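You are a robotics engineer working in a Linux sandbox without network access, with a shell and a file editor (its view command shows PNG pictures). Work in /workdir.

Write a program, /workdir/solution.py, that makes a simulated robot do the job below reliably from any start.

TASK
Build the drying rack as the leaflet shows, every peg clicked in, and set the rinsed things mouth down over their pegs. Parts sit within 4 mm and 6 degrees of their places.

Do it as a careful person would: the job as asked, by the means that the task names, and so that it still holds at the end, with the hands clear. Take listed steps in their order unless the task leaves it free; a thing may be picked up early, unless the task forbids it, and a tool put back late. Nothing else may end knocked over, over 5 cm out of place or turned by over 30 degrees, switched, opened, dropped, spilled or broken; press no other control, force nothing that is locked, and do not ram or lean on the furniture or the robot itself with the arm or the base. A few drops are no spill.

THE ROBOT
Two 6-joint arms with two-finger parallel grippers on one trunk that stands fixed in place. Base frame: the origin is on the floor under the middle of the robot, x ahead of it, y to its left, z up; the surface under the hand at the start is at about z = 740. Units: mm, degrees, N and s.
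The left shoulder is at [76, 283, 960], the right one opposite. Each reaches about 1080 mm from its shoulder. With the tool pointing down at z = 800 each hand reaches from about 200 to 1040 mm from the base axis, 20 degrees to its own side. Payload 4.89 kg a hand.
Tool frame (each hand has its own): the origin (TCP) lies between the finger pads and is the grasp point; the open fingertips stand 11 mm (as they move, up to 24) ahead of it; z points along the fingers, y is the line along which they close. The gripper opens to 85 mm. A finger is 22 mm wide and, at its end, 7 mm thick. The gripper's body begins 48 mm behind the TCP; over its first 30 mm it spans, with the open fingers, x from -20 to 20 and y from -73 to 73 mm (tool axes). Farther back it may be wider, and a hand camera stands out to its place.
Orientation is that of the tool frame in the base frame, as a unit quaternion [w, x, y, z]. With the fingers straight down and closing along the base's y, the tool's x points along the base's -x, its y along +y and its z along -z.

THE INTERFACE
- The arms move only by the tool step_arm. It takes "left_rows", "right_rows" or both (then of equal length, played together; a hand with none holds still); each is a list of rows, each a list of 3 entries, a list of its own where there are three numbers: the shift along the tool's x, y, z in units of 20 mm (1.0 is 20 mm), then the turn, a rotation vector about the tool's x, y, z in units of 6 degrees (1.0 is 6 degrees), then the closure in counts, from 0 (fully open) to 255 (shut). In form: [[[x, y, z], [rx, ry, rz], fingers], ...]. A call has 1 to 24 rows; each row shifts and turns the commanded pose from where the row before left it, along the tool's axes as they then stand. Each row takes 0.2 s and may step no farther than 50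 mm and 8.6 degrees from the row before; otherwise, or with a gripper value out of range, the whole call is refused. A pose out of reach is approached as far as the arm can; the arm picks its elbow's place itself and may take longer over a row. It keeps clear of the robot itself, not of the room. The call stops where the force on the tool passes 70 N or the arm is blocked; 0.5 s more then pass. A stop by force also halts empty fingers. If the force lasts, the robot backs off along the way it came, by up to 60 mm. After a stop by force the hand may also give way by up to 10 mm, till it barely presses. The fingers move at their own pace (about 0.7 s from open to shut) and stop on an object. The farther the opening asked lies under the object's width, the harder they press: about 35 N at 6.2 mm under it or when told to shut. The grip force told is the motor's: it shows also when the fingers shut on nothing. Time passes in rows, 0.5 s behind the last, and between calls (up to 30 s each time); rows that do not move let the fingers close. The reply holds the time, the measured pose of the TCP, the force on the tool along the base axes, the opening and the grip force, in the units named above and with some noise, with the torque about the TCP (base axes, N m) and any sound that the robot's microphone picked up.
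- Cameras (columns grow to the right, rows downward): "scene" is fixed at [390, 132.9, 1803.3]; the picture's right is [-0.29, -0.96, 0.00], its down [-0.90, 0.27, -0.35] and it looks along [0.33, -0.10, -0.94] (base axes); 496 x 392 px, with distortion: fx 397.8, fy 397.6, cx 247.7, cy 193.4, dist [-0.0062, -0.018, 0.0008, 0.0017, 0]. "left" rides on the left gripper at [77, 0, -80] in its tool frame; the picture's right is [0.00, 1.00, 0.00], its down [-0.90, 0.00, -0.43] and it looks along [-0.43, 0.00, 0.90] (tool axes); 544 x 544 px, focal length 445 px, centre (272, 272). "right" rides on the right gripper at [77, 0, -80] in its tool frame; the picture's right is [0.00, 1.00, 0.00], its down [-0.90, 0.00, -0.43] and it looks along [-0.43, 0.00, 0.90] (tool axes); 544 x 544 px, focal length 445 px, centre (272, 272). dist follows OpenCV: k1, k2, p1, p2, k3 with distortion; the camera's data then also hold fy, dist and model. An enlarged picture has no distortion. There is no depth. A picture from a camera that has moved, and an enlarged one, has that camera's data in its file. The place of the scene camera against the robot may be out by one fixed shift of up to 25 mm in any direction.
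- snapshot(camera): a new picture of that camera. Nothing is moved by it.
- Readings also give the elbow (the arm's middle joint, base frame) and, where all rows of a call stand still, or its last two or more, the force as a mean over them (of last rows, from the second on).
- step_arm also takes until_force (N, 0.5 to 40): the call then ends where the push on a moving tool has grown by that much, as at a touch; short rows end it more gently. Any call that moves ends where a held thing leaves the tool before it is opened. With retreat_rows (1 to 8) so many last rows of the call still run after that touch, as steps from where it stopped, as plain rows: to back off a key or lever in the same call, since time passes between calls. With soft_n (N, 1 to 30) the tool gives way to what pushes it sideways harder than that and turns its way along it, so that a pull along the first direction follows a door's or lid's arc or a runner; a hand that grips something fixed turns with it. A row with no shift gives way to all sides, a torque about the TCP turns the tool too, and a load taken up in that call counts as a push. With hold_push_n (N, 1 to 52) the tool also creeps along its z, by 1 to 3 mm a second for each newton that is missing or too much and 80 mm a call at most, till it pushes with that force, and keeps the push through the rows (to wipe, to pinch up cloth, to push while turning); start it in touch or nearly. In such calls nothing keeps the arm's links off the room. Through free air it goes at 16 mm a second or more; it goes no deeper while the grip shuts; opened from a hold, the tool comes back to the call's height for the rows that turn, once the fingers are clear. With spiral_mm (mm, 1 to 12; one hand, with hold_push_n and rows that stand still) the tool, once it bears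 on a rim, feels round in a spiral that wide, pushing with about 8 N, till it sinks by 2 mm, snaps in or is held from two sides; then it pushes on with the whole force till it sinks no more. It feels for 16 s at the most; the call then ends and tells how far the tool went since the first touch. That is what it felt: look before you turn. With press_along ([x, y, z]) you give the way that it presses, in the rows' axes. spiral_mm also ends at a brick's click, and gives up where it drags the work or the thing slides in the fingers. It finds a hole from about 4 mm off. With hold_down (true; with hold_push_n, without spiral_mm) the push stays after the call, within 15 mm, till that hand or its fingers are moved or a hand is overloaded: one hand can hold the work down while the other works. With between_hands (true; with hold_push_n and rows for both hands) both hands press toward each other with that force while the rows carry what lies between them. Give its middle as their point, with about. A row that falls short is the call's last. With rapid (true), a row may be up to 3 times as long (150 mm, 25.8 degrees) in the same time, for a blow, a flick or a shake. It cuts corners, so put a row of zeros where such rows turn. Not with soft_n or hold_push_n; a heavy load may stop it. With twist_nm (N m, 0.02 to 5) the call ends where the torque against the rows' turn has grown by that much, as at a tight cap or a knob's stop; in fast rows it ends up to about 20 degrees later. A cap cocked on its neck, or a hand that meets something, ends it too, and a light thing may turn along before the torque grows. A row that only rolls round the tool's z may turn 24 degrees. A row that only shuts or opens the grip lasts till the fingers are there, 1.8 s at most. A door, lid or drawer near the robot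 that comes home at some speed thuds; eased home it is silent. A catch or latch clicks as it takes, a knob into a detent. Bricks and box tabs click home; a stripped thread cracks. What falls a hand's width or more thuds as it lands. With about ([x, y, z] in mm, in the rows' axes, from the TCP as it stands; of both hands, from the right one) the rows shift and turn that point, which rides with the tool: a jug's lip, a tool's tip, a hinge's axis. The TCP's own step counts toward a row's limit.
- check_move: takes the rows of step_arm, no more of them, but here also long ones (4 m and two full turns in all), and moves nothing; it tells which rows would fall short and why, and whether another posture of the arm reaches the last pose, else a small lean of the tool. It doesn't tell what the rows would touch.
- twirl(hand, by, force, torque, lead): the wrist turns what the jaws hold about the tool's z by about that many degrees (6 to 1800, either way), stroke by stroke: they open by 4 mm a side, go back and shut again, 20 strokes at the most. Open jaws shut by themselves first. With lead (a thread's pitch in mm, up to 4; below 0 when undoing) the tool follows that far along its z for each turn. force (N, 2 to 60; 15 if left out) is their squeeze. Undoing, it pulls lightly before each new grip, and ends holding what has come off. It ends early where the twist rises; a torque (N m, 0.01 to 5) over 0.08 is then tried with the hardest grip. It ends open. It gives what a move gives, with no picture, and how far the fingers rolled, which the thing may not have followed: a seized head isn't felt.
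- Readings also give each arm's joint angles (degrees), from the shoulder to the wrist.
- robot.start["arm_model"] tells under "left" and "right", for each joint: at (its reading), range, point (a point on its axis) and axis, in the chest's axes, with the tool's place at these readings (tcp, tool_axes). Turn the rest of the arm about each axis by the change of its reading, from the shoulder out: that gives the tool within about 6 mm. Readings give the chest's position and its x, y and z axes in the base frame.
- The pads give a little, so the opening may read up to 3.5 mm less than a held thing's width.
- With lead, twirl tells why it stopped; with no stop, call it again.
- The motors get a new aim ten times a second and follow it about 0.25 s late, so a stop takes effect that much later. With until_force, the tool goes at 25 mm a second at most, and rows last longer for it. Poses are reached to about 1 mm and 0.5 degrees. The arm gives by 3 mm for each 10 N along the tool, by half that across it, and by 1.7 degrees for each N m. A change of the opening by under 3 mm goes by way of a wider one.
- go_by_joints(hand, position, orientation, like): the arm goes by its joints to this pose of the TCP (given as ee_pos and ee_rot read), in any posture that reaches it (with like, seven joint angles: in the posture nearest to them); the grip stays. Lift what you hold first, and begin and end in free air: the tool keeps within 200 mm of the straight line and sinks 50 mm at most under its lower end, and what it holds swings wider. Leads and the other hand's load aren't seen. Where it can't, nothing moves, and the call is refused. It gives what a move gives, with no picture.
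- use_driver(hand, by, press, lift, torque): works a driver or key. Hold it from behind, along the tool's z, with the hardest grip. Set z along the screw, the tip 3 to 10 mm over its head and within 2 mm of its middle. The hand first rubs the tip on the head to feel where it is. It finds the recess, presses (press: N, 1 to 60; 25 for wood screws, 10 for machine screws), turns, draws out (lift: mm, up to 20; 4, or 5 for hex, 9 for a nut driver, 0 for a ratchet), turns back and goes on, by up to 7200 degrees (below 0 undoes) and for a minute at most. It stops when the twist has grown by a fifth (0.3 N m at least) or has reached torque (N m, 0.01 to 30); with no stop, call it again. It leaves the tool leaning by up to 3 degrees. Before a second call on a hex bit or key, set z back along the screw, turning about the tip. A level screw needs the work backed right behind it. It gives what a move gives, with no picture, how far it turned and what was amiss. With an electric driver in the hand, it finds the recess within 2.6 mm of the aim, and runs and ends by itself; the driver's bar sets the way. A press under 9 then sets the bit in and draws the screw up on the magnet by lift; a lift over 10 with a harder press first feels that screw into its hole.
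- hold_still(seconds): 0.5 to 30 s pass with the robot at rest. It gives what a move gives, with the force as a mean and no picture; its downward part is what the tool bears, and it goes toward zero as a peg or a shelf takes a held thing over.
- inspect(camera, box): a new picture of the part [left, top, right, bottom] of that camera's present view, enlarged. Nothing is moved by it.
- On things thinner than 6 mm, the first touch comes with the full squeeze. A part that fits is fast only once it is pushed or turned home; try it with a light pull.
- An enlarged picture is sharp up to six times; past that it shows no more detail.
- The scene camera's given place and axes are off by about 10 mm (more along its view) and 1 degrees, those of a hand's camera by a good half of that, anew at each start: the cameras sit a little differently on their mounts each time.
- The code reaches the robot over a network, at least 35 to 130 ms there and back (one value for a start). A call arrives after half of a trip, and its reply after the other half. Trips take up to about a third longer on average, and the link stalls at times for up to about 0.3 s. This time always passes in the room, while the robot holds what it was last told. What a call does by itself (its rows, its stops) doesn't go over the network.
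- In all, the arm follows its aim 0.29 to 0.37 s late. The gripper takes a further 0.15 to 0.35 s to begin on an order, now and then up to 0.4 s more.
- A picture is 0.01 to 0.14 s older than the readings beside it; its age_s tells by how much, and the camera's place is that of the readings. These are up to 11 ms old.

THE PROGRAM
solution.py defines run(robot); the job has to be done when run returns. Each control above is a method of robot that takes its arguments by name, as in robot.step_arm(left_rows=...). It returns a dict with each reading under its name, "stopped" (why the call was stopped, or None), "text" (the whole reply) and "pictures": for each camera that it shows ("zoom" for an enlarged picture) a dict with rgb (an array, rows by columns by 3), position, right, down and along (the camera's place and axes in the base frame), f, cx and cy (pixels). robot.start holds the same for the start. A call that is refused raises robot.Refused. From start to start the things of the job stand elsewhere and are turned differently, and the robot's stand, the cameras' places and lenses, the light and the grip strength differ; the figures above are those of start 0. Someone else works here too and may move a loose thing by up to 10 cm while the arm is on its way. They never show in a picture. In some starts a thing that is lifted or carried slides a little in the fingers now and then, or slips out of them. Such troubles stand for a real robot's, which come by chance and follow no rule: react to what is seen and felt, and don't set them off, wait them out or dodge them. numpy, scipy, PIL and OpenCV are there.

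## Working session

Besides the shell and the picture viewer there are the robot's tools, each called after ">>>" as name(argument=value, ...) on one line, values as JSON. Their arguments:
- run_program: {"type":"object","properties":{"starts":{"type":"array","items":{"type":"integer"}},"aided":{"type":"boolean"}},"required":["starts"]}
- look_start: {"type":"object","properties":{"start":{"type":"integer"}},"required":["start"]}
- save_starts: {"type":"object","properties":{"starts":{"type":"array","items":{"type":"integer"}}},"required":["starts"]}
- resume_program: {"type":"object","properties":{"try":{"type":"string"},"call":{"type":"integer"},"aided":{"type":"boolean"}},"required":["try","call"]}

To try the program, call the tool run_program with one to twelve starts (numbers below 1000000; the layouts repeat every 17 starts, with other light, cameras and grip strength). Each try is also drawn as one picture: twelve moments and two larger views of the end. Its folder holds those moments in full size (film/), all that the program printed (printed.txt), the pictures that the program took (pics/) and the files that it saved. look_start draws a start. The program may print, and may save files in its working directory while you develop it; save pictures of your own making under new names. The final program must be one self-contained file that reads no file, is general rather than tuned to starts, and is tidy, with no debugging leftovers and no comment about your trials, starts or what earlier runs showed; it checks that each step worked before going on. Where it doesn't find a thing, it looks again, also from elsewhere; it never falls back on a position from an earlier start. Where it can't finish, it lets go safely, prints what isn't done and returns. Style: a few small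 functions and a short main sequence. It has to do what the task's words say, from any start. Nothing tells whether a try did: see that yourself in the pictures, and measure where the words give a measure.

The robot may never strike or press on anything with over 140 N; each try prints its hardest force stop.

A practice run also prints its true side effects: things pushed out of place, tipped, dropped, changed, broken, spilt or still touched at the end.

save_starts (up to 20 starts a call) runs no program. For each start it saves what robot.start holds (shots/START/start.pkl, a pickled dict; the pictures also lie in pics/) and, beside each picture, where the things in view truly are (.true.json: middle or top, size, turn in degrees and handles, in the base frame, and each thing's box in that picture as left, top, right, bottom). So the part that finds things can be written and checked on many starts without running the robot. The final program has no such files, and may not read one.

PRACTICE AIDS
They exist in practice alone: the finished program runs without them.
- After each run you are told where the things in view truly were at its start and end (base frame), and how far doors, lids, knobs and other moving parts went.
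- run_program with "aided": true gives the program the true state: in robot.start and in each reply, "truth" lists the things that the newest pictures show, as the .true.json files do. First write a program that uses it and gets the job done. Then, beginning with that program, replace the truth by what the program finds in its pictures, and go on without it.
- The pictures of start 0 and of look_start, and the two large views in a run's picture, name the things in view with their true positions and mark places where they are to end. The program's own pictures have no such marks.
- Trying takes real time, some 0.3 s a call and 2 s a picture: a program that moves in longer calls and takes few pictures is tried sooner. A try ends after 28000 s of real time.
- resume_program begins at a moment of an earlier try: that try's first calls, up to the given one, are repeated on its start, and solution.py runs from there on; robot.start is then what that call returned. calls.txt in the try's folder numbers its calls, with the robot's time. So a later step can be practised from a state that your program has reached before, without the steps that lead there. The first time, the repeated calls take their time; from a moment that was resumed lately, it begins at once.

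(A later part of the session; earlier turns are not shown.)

>>> run_program(starts=[10,1,2,13,14,15,4,9], aided=true)

```text
start 10: the program ran to its end; ended at 158 s after 110 calls; force stops 0; side effects: none; picture: runs/021_start10/film.png
truly, at the start (base frame, mm): drip tray middle [615.0, -88.0, 748.0], turned -90.0 degrees; peg deck middle [540.0, 277.0, 765.0], turned -21.0 degrees; rinsed bottle middle [821.0, -373.0, 780.0], turned -140.0 degrees; rinsed bottle middle [721.0, -409.0, 784.0], turned -94.0 degrees; rinsed bottle middle [517.0, -557.0, 780.0], turned 8.0 degrees; rinsed bottle middle [838.0, -447.0, 780.0], turned -155.0 degrees; measuring cup middle [636.0, -321.0, 765.0], turned -97.0 degrees; yellow funnel middle [395.0, -200.0, 768.0], turned -97.0 degrees; lens pot middle [478.0, -88.0, 758.0], turned 62.0 degrees; tall peg middle [817.0, 311.0, 771.0], turned 16.0 degrees; tall peg middle [785.0, 400.0, 771.0], turned 60.0 degrees; tall peg middle [489.0, 87.0, 771.0], turned 157.0 degrees; tall peg middle [790.0, 210.0, 771.0], turned -12.0 degrees; short peg middle [844.0, 228.0, 756.0], turned -130.0 degrees; short peg middle [572.0, 95.0, 756.0], turned -144.0 degrees; short peg middle [766.0, 320.0, 751.0], turned -176.0 degrees
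truly, at the end (base frame, mm): drip tray middle [615.0, -88.0, 748.0], turned -90.0 degrees; peg deck middle [616.0, -88.0, 763.0], turned -90.0 degrees; rinsed bottle middle [821.0, -373.0, 780.0], turned -140.0 degrees; rinsed bottle middle [721.0, -409.0, 784.0], turned -94.0 degrees; rinsed bottle middle [517.0, -557.0, 780.0], turned 8.0 degrees; rinsed bottle middle [838.0, -447.0, 780.0], turned -155.0 degrees; measuring cup middle [636.0, -321.0, 765.0], turned -97.0 degrees; yellow funnel middle [395.0, -200.0, 768.0], turned -97.0 degrees; lens pot middle [478.0, -88.0, 758.0], turned 62.0 degrees; tall peg middle [817.0, 311.0, 771.0], turned 16.0 degrees; tall peg middle [785.0, 400.0, 771.0], turned 60.0 degrees; tall peg middle [489.0, 87.0, 771.0], turned 157.0 degrees; tall peg middle [790.0, 210.0, 771.0], turned -12.0 degrees; short peg middle [844.0, 228.0, 756.0], turned -130.0 degrees; short peg middle [572.0, 95.0, 756.0], turned -144.0 degrees; short peg middle [766.0, 320.0, 751.0], turned -176.0 degrees

start 1: the program ran to its end; ended at 156 s after 107 calls; force stops 0; side effects: none; picture: runs/021_start1/film.png
truly, at the start (base frame, mm): drip tray middle [615.0, -88.0, 748.0], turned -90.0 degrees; peg deck middle [502.0, 252.0, 765.0], turned -59.0 degrees; rinsed bottle middle [456.0, -382.0, 780.0], turned -82.0 degrees; rinsed bottle middle [448.0, -100.0, 780.0], turned -17.0 degrees; rinsed bottle middle [461.0, -236.0, 780.0], turned -126.0 degrees; rinsed bottle middle [687.0, -533.0, 780.0], turned 82.0 degrees; measuring cup middle [692.0, -313.0, 765.0], turned 76.0 degrees; yellow funnel middle [640.0, -404.0, 772.0], turned 120.0 degrees; lens pot middle [840.0, -476.0, 758.0], turned 138.0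 degrees; tall peg middle [766.0, 320.0, 765.0], turned -79.0 degrees; tall peg middle [813.0, 193.0, 749.0], turned -74.0 degrees; tall peg middle [826.0, 222.0, 771.0], turned 98.0 degrees; tall peg middle [741.0, 141.0, 775.0], turned 169.0 degrees; short peg middle [760.0, 365.0, 756.0], turned -128.0 degrees; short peg middle [806.0, 155.0, 756.0], turned 16.0 degrees; short peg middle [844.0, 155.0, 756.0], turned 40.0 degrees
truly, at the end (base frame, mm): drip tray middle [615.0, -88.0, 748.0], turned -90.0 degrees; peg deck middle [616.0, -87.0, 763.0], turned -90.0 degrees; rinsed bottle middle [456.0, -382.0, 780.0], turned -82.0 degrees; rinsed bottle middle [448.0, -100.0, 780.0], turned -17.0 degrees; rinsed bottle middle [461.0, -236.0, 780.0], turned -126.0 degrees; rinsed bottle middle [687.0, -533.0, 780.0], turned 82.0 degrees; measuring cup middle [692.0, -313.0, 765.0], turned 76.0 degrees; yellow funnel middle [640.0, -404.0, 772.0], turned 120.0 degrees; lens pot middle [840.0, -476.0, 758.0], turned 138.0 degrees; tall peg middle [766.0, 320.0, 765.0], turned -78.0 degrees; tall peg middle [813.0, 193.0, 749.0], turned -74.0 degrees; tall peg middle [826.0, 222.0, 771.0], turned 98.0 degrees; tall peg middle [741.0, 141.0, 775.0], turned 169.0 degrees; short peg middle [760.0, 365.0, 756.0], turned -128.0 degrees; short peg middle [806.0, 155.0, 756.0], turned 16.0 degrees; short peg middle [844.0, 155.0, 756.0], turned 40.0 degrees

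start 2: the program ran to its end; ended at 148 s after 103 calls; force stops 0; side effects: none; picture: runs/021_start2/film.png
truly, at the start (base frame, mm): drip tray middle [715.0, -88.0, 748.0], turned -90.0 degrees; peg deck middle [601.0, 247.0, 765.0], turned 13.0 degrees; rinsed bottle middle [675.0, -547.0, 780.0], turned 153.0 degrees; rinsed bottle middle [609.0, -359.0, 784.0], turned -155.0 degrees; rinsed bottle middle [750.0, -375.0, 784.0], turned -166.0 degrees; rinsed bottle middle [701.0, -326.0, 784.0], turned 63.0 degrees; measuring cup middle [573.0, -148.0, 761.0], turned 46.0 degrees; yellow funnel middle [949.0, -388.0, 768.0], turned -131.0 degrees; lens pot middle [465.0, -107.0, 758.0], turned -95.0 degrees; tall peg middle [851.0, 389.0, 749.0], turned 2.0 degrees; tall peg middle [940.0, 196.0, 771.0], turned 98.0 degrees; tall peg middle [662.0, 108.0, 775.0], turned -45.0 degrees; tall peg middle [892.0, 199.0, 771.0], turned -135.0 degrees; short peg middle [928.0, 149.0, 756.0], turned -47.0 degrees; short peg middle [872.0, 381.0, 756.0], turned 132.0 degrees; short peg middle [825.0, -136.0, 756.0], turned 179.0 degrees
truly, at the end (base frame, mm): drip tray middle [715.0, -88.0, 748.0], turned -90.0 degrees; peg deck middle [714.0, -87.0, 763.0], turned -90.0 degrees; rinsed bottle middle [675.0, -547.0, 780.0], turned 153.0 degrees; rinsed bottle middle [609.0, -359.0, 784.0], turned -155.0 degrees; rinsed bottle middle [750.0, -375.0, 784.0], turned -166.0 degrees; rinsed bottle middle [701.0, -326.0, 784.0], turned 63.0 degrees; measuring cup middle [573.0, -148.0, 761.0], turned 46.0 degrees; yellow funnel middle [949.0, -388.0, 768.0], turned -131.0 degrees; lens pot middle [465.0, -107.0, 758.0], turned -95.0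 degrees; tall peg middle [851.0, 389.0, 749.0], turned 2.0 degrees; tall peg middle [940.0, 196.0, 771.0], turned 98.0 degrees; tall peg middle [662.0, 108.0, 775.0], turned -45.0 degrees; tall peg middle [892.0, 199.0, 771.0], turned -135.0 degrees; short peg middle [928.0, 149.0, 756.0], turned -47.0 degrees; short peg middle [872.0, 381.0, 756.0], turned 132.0 degrees; short peg middle [825.0, -136.0, 756.0], turned 179.0 degrees

start 13: the program ran to its end; ended at 148 s after 105 calls; force stops 0; side effects: none; picture: runs/021_start13/film.png
truly, at the start (base frame, mm): drip tray middle [615.0, 12.0, 748.0], turned -90.0 degrees; peg deck middle [503.0, 337.0, 765.0], turned -14.0 degrees; rinsed bottle middle [395.0, -133.0, 780.0], turned 16.0 degrees; rinsed bottle middle [730.0, -470.0, 780.0], turned 177.0 degrees; rinsed bottle middle [517.0, -115.0, 757.0], turned 9.0 degrees; rinsed bottle middle [467.0, -302.0, 780.0], turned -14.0 degrees; measuring cup middle [640.0, -253.0, 765.0], turned -106.0 degrees; yellow funnel middle [840.0, -247.0, 768.0], turned -89.0 degrees; lens pot middle [727.0, -262.0, 762.0], turned -61.0 degrees; tall peg middle [826.0, 301.0, 771.0], turned -79.0 degrees; tall peg middle [750.0, 506.0, 771.0], turned 58.0 degrees; tall peg middle [814.0, 440.0, 771.0], turned -37.0 degrees; tall peg middle [738.0, 330.0, 764.0], turned -102.0 degrees; short peg middle [791.0, 275.0, 747.0], turned -97.0 degrees; short peg middle [508.0, 124.0, 756.0], turned -146.0 degrees; short peg middle [839.0, 369.0, 756.0], turned -180.0 degrees
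truly, at the end (base frame, mm): drip tray middle [615.0, 12.0, 748.0], turned -90.0 degrees; peg deck middle [615.0, 14.0, 763.0], turned -90.0 degrees; rinsed bottle middle [395.0, -133.0, 780.0], turned 16.0 degrees; rinsed bottle middle [730.0, -470.0, 780.0], turned 177.0 degrees; rinsed bottle middle [517.0, -115.0, 757.0], turned 9.0 degrees; rinsed bottle middle [467.0, -302.0, 780.0], turned -14.0 degrees; measuring cup middle [640.0, -253.0, 765.0], turned -106.0 degrees; yellow funnel middle [840.0, -247.0, 768.0], turned -89.0 degrees; lens pot middle [727.0, -262.0, 762.0], turned -61.0 degrees; tall peg middle [826.0, 301.0, 771.0], turned -79.0 degrees; tall peg middle [750.0, 506.0, 771.0], turned 58.0 degrees; tall peg middle [738.0, 330.0, 764.0], turned -102.0 degrees; short peg middle [791.0, 275.0, 747.0], turned -97.0 degrees; short peg middle [508.0, 124.0, 756.0], turned -146.0 degrees; leaflet middle [882.0, 33.0, 873.0], turned -97.0 degrees; face cloth middle [558.0, -758.0, 759.0], its own corners [[604.0, -859.0, 743.0], [611.0, -722.0, 746.0], [521.0, -630.0, 743.0], [481.0, -810.0, 744.0]], 32% lying open

start 14: the program ran to its end; ended at 164 s after 110 calls; force stops 0; side effects: none; picture: runs/021_start14/film.png
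truly, at the start (base frame, mm): drip tray middle [568.0, -151.0, 748.0], turned 11.0 degrees; peg deck middle [642.0, 177.0, 763.0], turned -103.0 degrees; rinsed bottle middle [604.0, -395.0, 784.0], turned -95.0 degrees; rinsed bottle middle [728.0, -398.0, 784.0], turned -171.0 degrees; rinsed bottle middle [919.0, -392.0, 780.0], turned -12.0 degrees; rinsed bottle middle [470.0, -441.0, 780.0], turned 164.0 degrees; measuring cup middle [685.0, -318.0, 765.0], turned 17.0 degrees; yellow funnel middle [675.0, -593.0, 768.0], turned -20.0 degrees; lens pot middle [377.0, -181.0, 758.0], turned -3.0 degrees; tall peg middle [697.0, 5.0, 771.0], turned -172.0 degrees; tall peg middle [818.0, 313.0, 771.0], turned 135.0 degrees; tall peg middle [851.0, 120.0, 749.0], turned 108.0 degrees; tall peg middle [883.0, 149.0, 771.0], turned 102.0 degrees; short peg middle [872.0, 261.0, 747.0], turned 76.0 degrees; short peg middle [824.0, 234.0, 760.0], turned 128.0 degrees; short peg middle [852.0, 93.0, 747.0], turned 164.0 degrees
truly, at the end (base frame, mm): drip tray middle [568.0, -151.0, 748.0], turned 11.0 degrees; peg deck middle [569.0, -150.0, 763.0], turned 11.0 degrees; rinsed bottle middle [604.0, -395.0, 784.0], turned -95.0 degrees; rinsed bottle middle [728.0, -398.0, 784.0], turned -171.0 degrees; rinsed bottle middle [919.0, -392.0, 780.0], turned -12.0 degrees; rinsed bottle middle [470.0, -441.0, 780.0], turned 164.0 degrees; measuring cup middle [685.0, -318.0, 765.0], turned 17.0 degrees; yellow funnel middle [675.0, -593.0, 768.0], turned -20.0 degrees; lens pot middle [377.0, -181.0, 758.0], turned -3.0 degrees; tall peg middle [697.0, 5.0, 771.0], turned -172.0 degrees; tall peg middle [818.0, 313.0, 771.0], turned 135.0 degrees; tall peg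 middle [851.0, 120.0, 749.0], turned 108.0 degrees; tall peg middle [883.0, 149.0, 771.0], turned 102.0 degrees; short peg middle [872.0, 261.0, 747.0], turned 76.0 degrees; short peg middle [824.0, 234.0, 760.0], turned 128.0 degrees; short peg middle [852.0, 93.0, 747.0], turned 164.0 degrees

start 15: the program ran to its end; ended at 157 s after 105 calls; force stops 0; side effects: none; picture: runs/021_start15/film.png
truly, at the start (base frame, mm): drip tray middle [665.0, -38.0, 748.0], turned -90.0 degrees; peg deck middle [619.0, 306.0, 764.0], turned 163.0 degrees; rinsed bottle middle [619.0, -225.0, 784.0], turned 179.0 degrees; rinsed bottle middle [660.0, -462.0, 780.0], turned -53.0 degrees; rinsed bottle middle [738.0, -485.0, 780.0], turned 74.0 degrees; rinsed bottle middle [904.0, -320.0, 780.0], turned 38.0 degrees; measuring cup middle [443.0, -21.0, 761.0], turned -80.0 degrees; yellow funnel middle [727.0, -392.0, 772.0], turned 128.0 degrees; lens pot middle [538.0, 1.0, 758.0], turned 94.0 degrees; tall peg middle [878.0, 374.0, 771.0], turned 10.0 degrees; tall peg middle [774.0, 453.0, 771.0], turned -104.0 degrees; tall peg middle [835.0, 306.0, 771.0], turned -84.0 degrees; tall peg middle [771.0, 29.0, 771.0], turned 178.0 degrees; short peg middle [830.0, 236.0, 756.0], turned -8.0 degrees; short peg middle [528.0, 91.0, 756.0], turned 0.0 degrees; short peg middle [663.0, 104.0, 747.0], turned -76.0 degrees
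truly, at the end (base frame, mm): drip tray middle [665.0, -38.0, 748.0], turned -90.0 degrees; peg deck middle [665.0, -39.0, 763.0], turned -90.0 degrees; rinsed bottle middle [619.0, -225.0, 784.0], turned 179.0 degrees; rinsed bottle middle [660.0, -462.0, 780.0], turned -53.0 degrees; rinsed bottle middle [738.0, -485.0, 780.0], turned 74.0 degrees; rinsed bottle middle [904.0, -320.0, 780.0], turned 38.0 degrees; measuring cup middle [443.0, -21.0, 761.0], turned -80.0 degrees; yellow funnel middle [727.0, -392.0, 772.0], turned 128.0 degrees; lens pot middle [538.0, 1.0, 758.0], turned 94.0 degrees; tall peg middle [878.0, 374.0, 771.0], turned 10.0 degrees; tall peg middle [774.0, 453.0, 771.0], turned -104.0 degrees; tall peg middle [835.0, 306.0, 771.0], turned -84.0 degrees; tall peg middle [771.0, 29.0, 771.0], turned 178.0 degrees; short peg middle [830.0, 236.0, 756.0], turned -8.0 degrees; short peg middle [528.0, 91.0, 756.0], turned 0.0 degrees; short peg middle [663.0, 104.0, 747.0], turned -76.0 degrees

start 4: the program ran to its end; ended at 163 s after 107 calls; force stops 0; side effects: none; picture: runs/021_start4/film.png
truly, at the start (base frame, mm): drip tray middle [477.0, -132.0, 748.0], turned -2.0 degrees; peg deck middle [562.0, 240.0, 765.0], turned 159.0 degrees; rinsed bottle middle [683.0, -341.0, 784.0], turned 52.0 degrees; rinsed bottle middle [740.0, -321.0, 784.0], turned -5.0 degrees; rinsed bottle middle [688.0, -493.0, 784.0], turned 1.0 degrees; rinsed bottle middle [666.0, -422.0, 784.0], turned 92.0 degrees; measuring cup middle [481.0, -290.0, 761.0], turned -74.0 degrees; yellow funnel middle [961.0, -438.0, 768.0], turned 55.0 degrees; lens pot middle [602.0, -424.0, 762.0], turned -98.0 degrees; tall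 peg middle [842.0, 330.0, 771.0], turned 23.0 degrees; tall peg middle [596.0, 103.0, 775.0], turned -159.0 degrees; tall peg middle [829.0, 117.0, 771.0], turned -44.0 degrees; tall peg middle [534.0, 83.0, 775.0], turned 129.0 degrees; short peg middle [893.0, 224.0, 756.0], turned -58.0 degrees; short peg middle [710.0, 350.0, 756.0], turned -43.0 degrees; short peg middle [714.0, -114.0, 756.0], turned -150.0 degrees
truly, at the end (base frame, mm): drip tray middle [477.0, -132.0, 748.0], turned -2.0 degrees; peg deck middle [476.0, -131.0, 763.0], turned -2.0 degrees; rinsed bottle middle [683.0, -341.0, 784.0], turned 52.0 degrees; rinsed bottle middle [740.0, -321.0, 784.0], turned -5.0 degrees; rinsed bottle middle [688.0, -493.0, 784.0], turned 1.0 degrees; rinsed bottle middle [666.0, -422.0, 784.0], turned 92.0 degrees; measuring cup middle [481.0, -290.0, 761.0], turned -74.0 degrees; yellow funnel middle [961.0, -438.0, 768.0], turned 55.0 degrees; lens pot middle [602.0, -424.0, 762.0], turned -98.0 degrees; tall peg middle [842.0, 330.0, 771.0], turned 23.0 degrees; tall peg middle [596.0, 103.0, 775.0], turned -159.0 degrees; tall peg middle [829.0, 117.0, 771.0], turned -44.0 degrees; tall peg middle [534.0, 83.0, 775.0], turned 129.0 degrees; short peg middle [893.0, 224.0, 756.0], turned -58.0 degrees; short peg middle [710.0, 350.0, 756.0], turned -43.0 degrees; short peg middle [714.0, -114.0, 756.0], turned -150.0 degrees

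start 9: the program ran to its end; ended at 148 s after 103 calls; force stops 0; side effects: none; picture: runs/021_start9/film.png
truly, at the start (base frame, mm): drip tray middle [665.0, -38.0, 748.0], turned -90.0 degrees; peg deck middle [569.0, 295.0, 765.0], turned -27.0 degrees; rinsed bottle middle [446.0, -299.0, 780.0], turned 168.0 degrees; rinsed bottle middle [722.0, -269.0, 784.0], turned 5.0 degrees; rinsed bottle middle [645.0, -345.0, 784.0], turned -172.0 degrees; rinsed bottle middle [892.0, -351.0, 780.0], turned 174.0 degrees; measuring cup middle [677.0, -497.0, 761.0], turned -56.0 degrees; yellow funnel middle [491.0, -218.0, 768.0], turned 168.0 degrees; lens pot middle [451.0, -35.0, 758.0], turned -42.0 degrees; tall peg middle [789.0, 231.0, 764.0], turned -103.0 degrees; tall peg middle [874.0, 343.0, 771.0], turned 129.0 degrees; tall peg middle [497.0, 36.0, 771.0], turned 63.0 degrees; tall peg middle [556.0, 26.0, 771.0], turned 122.0 degrees; short peg middle [783.0, 370.0, 751.0], turned 175.0 degrees; short peg middle [769.0, -85.0, 756.0], turned 37.0 degrees; job tray middle [685.0, -313.0, 746.0], turned -78.0 degrees
truly, at the end (base frame, mm): drip tray middle [665.0, -38.0, 748.0], turned -90.0 degrees; peg deck middle [664.0, -38.0, 763.0], turned -90.0 degrees; rinsed bottle middle [446.0, -299.0, 780.0], turned 168.0 degrees; rinsed bottle middle [722.0, -269.0, 784.0], turned 5.0 degrees; rinsed bottle middle [645.0, -345.0, 784.0], turned -172.0 degrees; rinsed bottle middle [892.0, -351.0, 780.0], turned 174.0 degrees; measuring cup middle [677.0, -497.0, 761.0], turned -56.0 degrees; yellow funnel middle [491.0, -218.0, 768.0], turned 168.0 degrees; lens pot middle [451.0, -35.0, 758.0], turned -42.0 degrees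; tall peg middle [789.0, 231.0, 764.0], turned -103.0 degrees; tall peg middle [874.0, 343.0, 771.0], turned 129.0 degrees; tall peg middle [497.0, 36.0, 771.0], turned 63.0 degrees; tall peg middle [556.0, 26.0, 771.0], turned 122.0 degrees; short peg middle [783.0, 370.0, 751.0], turned 175.0 degrees; short peg middle [771.0, 465.0, 756.0], turned 54.0 degrees; short peg middle [769.0, -85.0, 756.0], turned 37.0 degrees
```

```bash
cd /workdir; ls; ls dev runs | head -80; wc -l dev/p*; cat mk.sh; tail -5 /tmp/mem.txt
```

```text
__pycache__
dev
mk.sh
pics
runs
shots
solution.py
start0
v
dev:
base.py
c1.py
e1.py
e2.py
e20.py
e3.py
e4.py
lens.pkl
log.py
meas.py
mont.py
off.py
p1.py
p2.py
p3.py
p4.py
q.sh
sub.py
x1.py
x2.py

runs:
002_start1
003_start0
004_start4
005_start1
005_start11
005_start13
005_start14
005_start16
005_start4
005_start6
005_start9
006_start0
007_start0
008_start0
009_start0
011_start26
011_start27
012_start17
012_start18
012_start19
012_start20
012_start21
012_start22
012_start23
012_start24
013_start20
013_start22
013_start24
013_start25
013_start28
013_start29
013_start30
013_start31
013_start32
013_start33
014_start26
015_start26
016_start20
016_start26
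017_start0
017_start4
017_start7
018_start0
018_start12
018_start3
018_start4
018_start7
019_start3
019_start34
019_start7
020_start1
020_start10
020_start12
020_start13
020_start14
020_start15
020_start2
  346 dev/p1.py
  316 dev/p2.py
  244 dev/p3.py
  370 dev/p4.py
 1276 total
#!/bin/bash
# mk.sh: with logging; mk.sh clean; mk.sh resume RUNDIR CALL [python]; mk.sh extra 'python'
cd /workdir
cat dev/p[0-9].py > solution.py
[ "$1" = clean ] && exit
cat dev/log.py >> solution.py
if [ "$1" = resume ]; then
python3 - "$2" "$3" >> solution.py <<'PY'
import sys,pickle,base64
s=pickle.load(open(f'/workdir/runs/{sys.argv[1]}/log.pkl','rb'))['states'][int(sys.argv[2])]
print('import base64\nRESUME=_pk.loads(base64.b64decode(%r))'%base64.b64encode(pickle.dumps(s)))
PY
echo "$4" >> solution.py
fi
[ "$1" = extra ] && echo "$2" >> solution.py
python3 -m py_compile solution.py
335 335 335 335 335 335 335 335 332 336 338 338 338 333 333 431 668 683 659 641 646 641 637 637 732 920 973 960 959 954 946 945 945 951 957 930 697 673 665 652 653 664 675 606 540 458 352 352 348 348 348 347 339 340 341 341 332 333 333 333 333 333 333 336 334 334 334 334 334 334 334 334 334 334 334 334 331 331 322 309 301 301 301 298 298 298 298 298 298 298 298 298 298 298 298 298 299 299 299 299 
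```

```bash
cd /workdir; cat dev/p1*
```

```text
"""Build the drying rack and set the rinsed things mouth down over its pegs.

Lengths are in mm and angles in degrees. A pose is a pair (position, rotation matrix) in the base frame.
"""
from contextlib import suppress
from dataclasses import dataclass
from functools import lru_cache
from itertools import combinations, pairwise, product

import cv2
import numpy as np
from scipy.optimize import least_squares
from scipy.spatial.transform import Rotation

X, Y, Z = np.eye(3)
TABLE = 740.0
OPEN = 86.5
DOWN = np.diag([-1.0, 1.0, -1.0])


class Trouble(Exception):
    """A step did not work out."""


# ---------------------------------------------------------------- geometry

def unit(v):
    return v / np.maximum(np.linalg.norm(v, axis=-1, keepdims=True), 1e-9)


def turn(axis, degrees=1.0):
    return Rotation.from_rotvec(np.asarray(axis, float) * degrees, degrees=True).as_matrix()


def angle(a, b):
    return np.degrees(np.arccos(np.clip(unit(a) @ unit(b), -1, 1)))


def gap_xy(a, b):
    return np.hypot(*(np.asarray(a)[:2] - np.asarray(b)[:2]))


def yaw_of(pose):
    return np.degrees(np.arctan2(pose[1][1, 0], pose[1][0, 0]))


def frame(axis):
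    """A rotation whose z is the axis and whose y is level."""
    y = np.cross(Z, axis)
    y = unit(y) if np.linalg.norm(y) > 1e-6 else Y
    return np.column_stack([np.cross(y, axis), y, axis])


def aligned(rotation, axis):
    """The rotation, tipped the shortest way to bring its z onto the axis."""
    return turn(unit(np.cross(rotation[:, 2], axis)), angle(rotation[:, 2], axis)) @ rotation


def place(pose, points):
    return pose[0] + np.asarray(points, float) @ pose[1].T


def chain(a, b):
    return place(a, b[0]), a[1] @ b[1]


def inverse(pose):
    return -pose[0] @ pose[1], pose[1].T


def shifted(pose, by):
    return pose[0] + by, pose[1]


def backed(pose, distance):
    return shifted(pose, -distance * pose[1][:, 2])


def rolled(pose, degrees):
    return pose[0], pose[1] @ turn(Z, degrees)


def nudged(pose, step):
    """The pose after a shift (step[:3]) and a turn (step[3:]) along its own axes."""
    return chain(pose, (step[:3], turn(step[3:])))


# ---------------------------------------------------------------- arms

UPPER_ARM, FOREARM, WRIST_OFFSET, WRIST_LINK, TOOL_LENGTH = 425, 392, 134, 100, 242
CAMERA = np.array([77, 0, -80.0]), np.column_stack([Y, (-0.903, 0, -0.43), (-0.43, 0, 0.903)])


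def counts(gap):
    return int(np.clip((OPEN - gap) / 0.342, 0, 255))


def tip_reach(gap):
    """How far the fingertips stand ahead of the TCP at this opening."""
    return np.interp(gap, [0, 11, 31, 52, 70, 85], [24, 24.3, 23.5, 20.5, 16.3, 11])


class Arm:
    """One arm: its kinematics, its camera's correction and the thing that it holds, in the tool's frame."""

    def __init__(self, robot, name):
        self.robot, self.name, self.side = robot, name, 1 if name == "left" else -1
        self.base = np.add(robot.start["chest position"], robot.start["arm_model"][name]["point"][0])
        self.reply, self.gap, self.held = robot.start, OPEN, None
        self.lens, self.balance = np.zeros(6), np.ones(3, np.float32)

    def read(self, key):
        return np.array(self.reply[f"{self.name}_{key}"], float)

    @property
    def pose(self):
        return self.read("ee_pos"), Rotation.from_quat(np.roll(self.read("ee_rot"), -1)).as_matrix()

    @property
    def grips(self):
        """Whether something keeps the fingers from closing as far as they were told to."""
        return self.read("finger_gap") > self.gap + 2 and self.read("finger_force") > 3

    def bearing(self, point):
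        return np.degrees(np.arctan2(point[1] - self.base[1], point[0] - self.base[0]))

    def posture(self, pose):
        """Heading, pitch, swing and roll of the wrist; the room to the nearest joint limit; the places of the wrist's joints."""
        along = pose[1][:, 2]
        v = pose[0] - TOOL_LENGTH * along - self.base
        heading = np.arctan2(v[1], v[0]) + self.side * np.arcsin(min(1, WRIST_OFFSET / np.hypot(v[0], v[1])))
        c, s = np.cos(heading), np.sin(heading)
        ahead, aside = along[0] * c + along[1] * s, along[1] * c - along[0] * s
        pitch = np.arctan2(-ahead, -along[2])
        link = np.array([c * np.cos(pitch), s * np.cos(pitch), -np.sin(pitch)])
        out, up = v[0] * c + v[1] * s - WRIST_LINK * np.cos(pitch), v[2] - WRIST_LINK * link[2]
        span = (out ** 2 + up ** 2 - UPPER_ARM ** 2 - FOREARM ** 2) / (2 * UPPER_ARM * FOREARM)
        elbow = np.arccos(min(max(span, -1), 1))
        shoulder = np.arctan2(out, up) - np.arctan2(FOREARM * np.sin(elbow), UPPER_ARM + FOREARM * np.cos(elbow))
        roll = np.arctan2(-link @ pose[1][:, 1], -link @ pose[1][:, 0])
        wrist = np.degrees([heading, pitch, np.arcsin(min(max(aside, -1), 1)), roll])
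        elbow, bend = np.degrees([elbow, shoulder + elbow - pitch])
        margin = min(elbow - 14, 150 - elbow, bend + 55, 262 - bend, 72 - abs(wrist[2]), 172 - abs(wrist[3]))
        return wrist, margin, self.base + [v, v - WRIST_LINK * link, (out * c, out * s, up)]

    def path(self, waypoints, stride):
        """Poses on straight lines through the waypoints, the wrist's joints turning evenly."""
        poses = []
        for start, end in pairwise(waypoints):
            a, b = self.posture(start)[0], self.posture(end)[0]
            n = int(max(np.linalg.norm(end[0] - start[0]) / stride, np.abs(b - a).sum() / 8.2)) + 1
            poses += [(start[0] + (end[0] - start[0]) * t, orientation(a + (b - a) * t)) for t in np.arange(1, n + 1) / n]
        return poses

    def move(self, *waypoints, stride=45.0, **options):
        """Runs through the waypoints. Returns why the move stopped early, if it did."""
        poses = self.path((self.pose, *waypoints), stride)
        for i in range(0, len(poses), 24):
            steps = [chain(inverse(a), b) for a, b in zip([poses[i - 1] if i else self.pose] + poses[i:], poses[i:i + 24])]
            rows = [[(shift / 20).tolist(), (Rotation.from_matrix(rotation).as_rotvec(degrees=True) / 6).tolist(), counts(self.gap)]
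                    for shift, rotation in steps]
            if stopped := self.step(rows, **options):
                return stopped
        return None

    def step(self, rows, **options):
        self.reply = self.robot.step_arm(**{f"{self.name}_rows": rows}, **options)
        return self.reply["stopped"] or ("out of reach" if "out of reach" in self.reply["text"] else None)

    def go(self, *waypoints, **options):
        """A move that has to get to its end."""
        if stopped := self.move(*waypoints, **options):
            raise Trouble(stopped)

    def creep(self, pose, points=(24 * Z,), within=0.5, **options):
        """Closes in on a pose by short moves, till these points of the tool are in place or the move is stopped."""
        for _ in range(4 + int(np.linalg.norm(pose[0] - self.pose[0]) / 9)):
            way = pose[0] - self.pose[0]
            if np.linalg.norm((place(pose, points) - place(self.pose, points)) * (1, 1, 0.5), axis=1).max() < within:
                break
            if stopped := self.move((self.pose[0] + unit(way) * min(9, np.linalg.norm(way)), pose[1]), **options):
                return stopped
        return None

    def stay(self, rows=1, **options):
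        return self.step([[[0, 0, 0], [0, 0, 0], counts(self.gap)]] * rows, **options)

    def fingers(self, gap):
        """Sets the opening and returns the one reached."""
        self.gap = gap
        self.stay()
        return float(self.read("finger_gap"))

    def look(self, at=None, radius=None):
        """A picture of the hand's camera: the whole view, or enlarged round a point."""
        if at is None:
            return View(self.robot.snapshot(camera=self.name)["pictures"][self.name], self)
        x, y, depth = place(inverse(nudged(chain(self.pose, CAMERA), self.lens)), at)
        half = int(np.clip(445 * radius / depth, 46, 272))
        u, v = np.clip(272 + 445 * np.array([x, y]) / depth, half, 544 - half).astype(int).tolist()
        return View(self.robot.inspect(camera=self.name, box=[u - half, v - half, u + half, v + half])["pictures"]["zoom"], self)

    def viewpoint(self, target, distance, yaw=0, lean=0, swing=0, across=0, down=0):
        """The tool pose from which the camera sees the target, or a point beside it, in the middle of its view."""
        rotation = orientation([self.bearing(target) + self.side * yaw, lean, self.side * swing, 0])
        return target - rotation @ place(CAMERA, (-self.side * across, -down, distance)), rotation


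def orientation(wrist):
    heading, pitch, swing, roll = wrist
    return Rotation.from_euler("ZYX", [heading, pitch, swing], degrees=True).as_matrix() @ turn(Z, roll) @ DOWN


# ---------------------------------------------------------------- pictures

class View:
    """A picture of a hand's camera, with the camera's place as corrected."""

    def __init__(self, picture, arm):
        self.raw, self.balance, self.size = picture["rgb"], arm.balance, np.array(picture["rgb"].shape[1::-1])
        self.f, self.centre = picture["f"], np.array([picture["cx"], picture["cy"]]) - 0.5
        axes = np.column_stack([picture["right"], picture["down"], picture["along"]])
        self.stated = np.array(picture["position"], float), Rotation.from_matrix(axes).as_matrix()
        self.pose = nudged(self.stated, arm.lens)

    @property
    def rgb(self):
        return cv2.GaussianBlur(np.float32(self.raw), (0, 0), 0.6) * self.balance

    @property
    def gray(self):
        return self.rgb @ np.full(3, 1 / 3, np.float32) + 1

    def pixels(self, points, pose=None):
        position, axes = pose or self.pose
        local = (points - position) @ axes
        return self.centre + self.f * local[..., :2] / np.maximum(local[..., 2:], 1)

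    def shows(self, points):
        pixels = self.pixels(points)
        return np.all((pixels > 2) & (pixels < self.size - 3), axis=-1)

    def sample(self, image, points):
        """The values of an image of this view at these points; 0 where they do not show."""
        u, v = np.clip(self.pixels(points), 0, self.size - 1).astype(int).T
        return (image[v, u].T * self.shows(points)).T

    def rays(self, pixels):
        flat = (np.asarray(pixels, float) - self.centre) / self.f
        return unit(np.concatenate([flat, np.ones_like(flat[..., :1])], axis=-1) @ self.pose[1].T)

    def on_level(self, pixels, z):
        rays = self.rays(pixels)
        return self.pose[0] + rays * (z - self.pose[0][2]) / np.minimum(rays[..., 2:], -1e-3)

    def scale(self, point):
        """Pixels for one mm at this point."""
        return self.f / max((point - self.pose[0]) @ self.pose[1][:, 2], 1)


def blobs(mask, least=6):
    """The pixel coordinates of each connected patch."""
    count, labels, stats, _ = cv2.connectedComponentsWithStats(mask.astype(np.uint8))
    for i in range(1, count):
        left, top, width, height, area = stats[i]
        if area >= least:
            yield np.argwhere(labels[top:top + height, left:left + width] == i)[:, ::-1] + [left, top]


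# ---------------------------------------------------------------- the deck

DECK_TOP = TABLE + 20
SLOTS = np.array([(side * (40 + 12 * i), 7, 0) for side in (-1, 1) for i in range(7)], float)
HOLES = np.array([(-90, 44, 0), (-30, 44, 0), (30, 44, 0), (90, 44, 0), (-80, -40, 0), (0, -40, 0), (80, -40, 0)], float)
FIN = np.array([0, 6, 22.0])


def deck_marks(view, z):
    """The pixels of the middles of dark slots and of round holes in a pale surface at this height."""
    gray, size = view.gray, int(14 * view.f / (view.pose[0][2] - z)) | 1
    paper = cv2.morphologyEx(gray, cv2.MORPH_CLOSE, np.ones((size, size), np.uint8))
    ink = 1 - gray / paper
    slots, holes = [], []
    for pixels in blobs((ink > 0.3) & (paper > 70)):
        if pixels.min() < 2 or np.any(pixels > view.size - 3):
            continue
        points = view.on_level(pixels, z)
        narrow, long = np.sqrt(12 * np.abs(np.linalg.eigvalsh(np.cov(points[:, :2].T))))
        middle = view.pixels(np.average(points, axis=0, weights=ink[pixels[:, 1], pixels[:, 0]]))
        if 22.5 < long < 30 and 1.5 < narrow < 5.5:
            slots.append(middle)
        elif 4 < narrow and long < 10:
            holes.append(middle)
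    return np.reshape(slots, (-1, 2)), np.reshape(holes, (-1, 2))


def distances(a, b):
    return np.linalg.norm(a[:, None] - b[None], axis=2)


def spot_deck(view, z=DECK_TOP):
    """The rough pose of the deck from its slots and holes in one picture, or None."""
    marks = deck_marks(view, z)
    best, pose = 0, None
    if len(marks[0]) < 6 or len(marks[1]) < 2:
        return None
    for level in z + np.arange(-12, 13, 4):
        slots, holes = (view.on_level(pixels, level) for pixels in marks)
        for i, j in np.argwhere(abs(distances(slots, slots) - 48) < 1.5):
            rotation = turn(Z, np.degrees(np.arctan2(*(slots[j] - slots[i])[1::-1])))
            for slot in SLOTS:
                guess = slots[i] - rotation @ slot, rotation
                slot_hits = np.clip(1.1 - distances(place(guess, SLOTS), slots).min(axis=1) / 5, 0, 1).sum()
                hole_hits = np.clip(1.5 - distances(place(guess, HOLES), holes).min(axis=1) / 6, 0, 1).sum()
                if slot_hits > 5 and hole_hits > 1.5 and slot_hits + hole_hits > best:
                    best, pose = slot_hits + hole_hits, guess
    return pose


def match_slots(view, deck):
    """The slots that show near where this deck pose has them: their deck coordinates and pixels."""
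    pixels = deck_marks(view, deck[0][2])[0]
    apart = distances(view.on_level(pixels, deck[0][2]), place(deck, SLOTS))
    near = apart.min(axis=1) < 4
    return SLOTS[apart.argmin(axis=1)[near]], pixels[near]


def calibrate(arm, views):
    """Corrects the place and the colours of the arm's camera from several pictures of the deck. Returns the deck's pose."""
    seen = [(view, deck) for view in views if (deck := spot_deck(view))]
    if len(seen) < 4:
        raise Trouble("the deck shows in too few pictures")
    matches = [(view, *match_slots(view, deck)) for view, deck in seen]

    def misses(x):
        deck = nudged(seen[0][1], x[6:])
        parts = [(view.pixels(place(deck, slots), nudged(view.stated, x[:6])) - pixels).ravel() for view, slots, pixels in matches]
        return np.concatenate(parts + [x[:3] / 100, x[3:6] / 10, x[9:10]])

    fit = least_squares(misses, least_squares(misses, np.zeros(12)).x, loss="cauchy", f_scale=0.5)
    if np.median(abs(fit.fun)) > 0.6:
        raise Trouble("the pictures of the deck disagree")
    beside = [view.sample(view.rgb, place(deck, SLOTS - 25 * Y)) for view, deck in seen]
    white = np.median(unit(np.vstack(beside)), axis=0)
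    arm.lens, arm.balance = fit.x[:6], arm.balance / white * white.mean()
    return nudged(seen[0][1], fit.x[6:])
```

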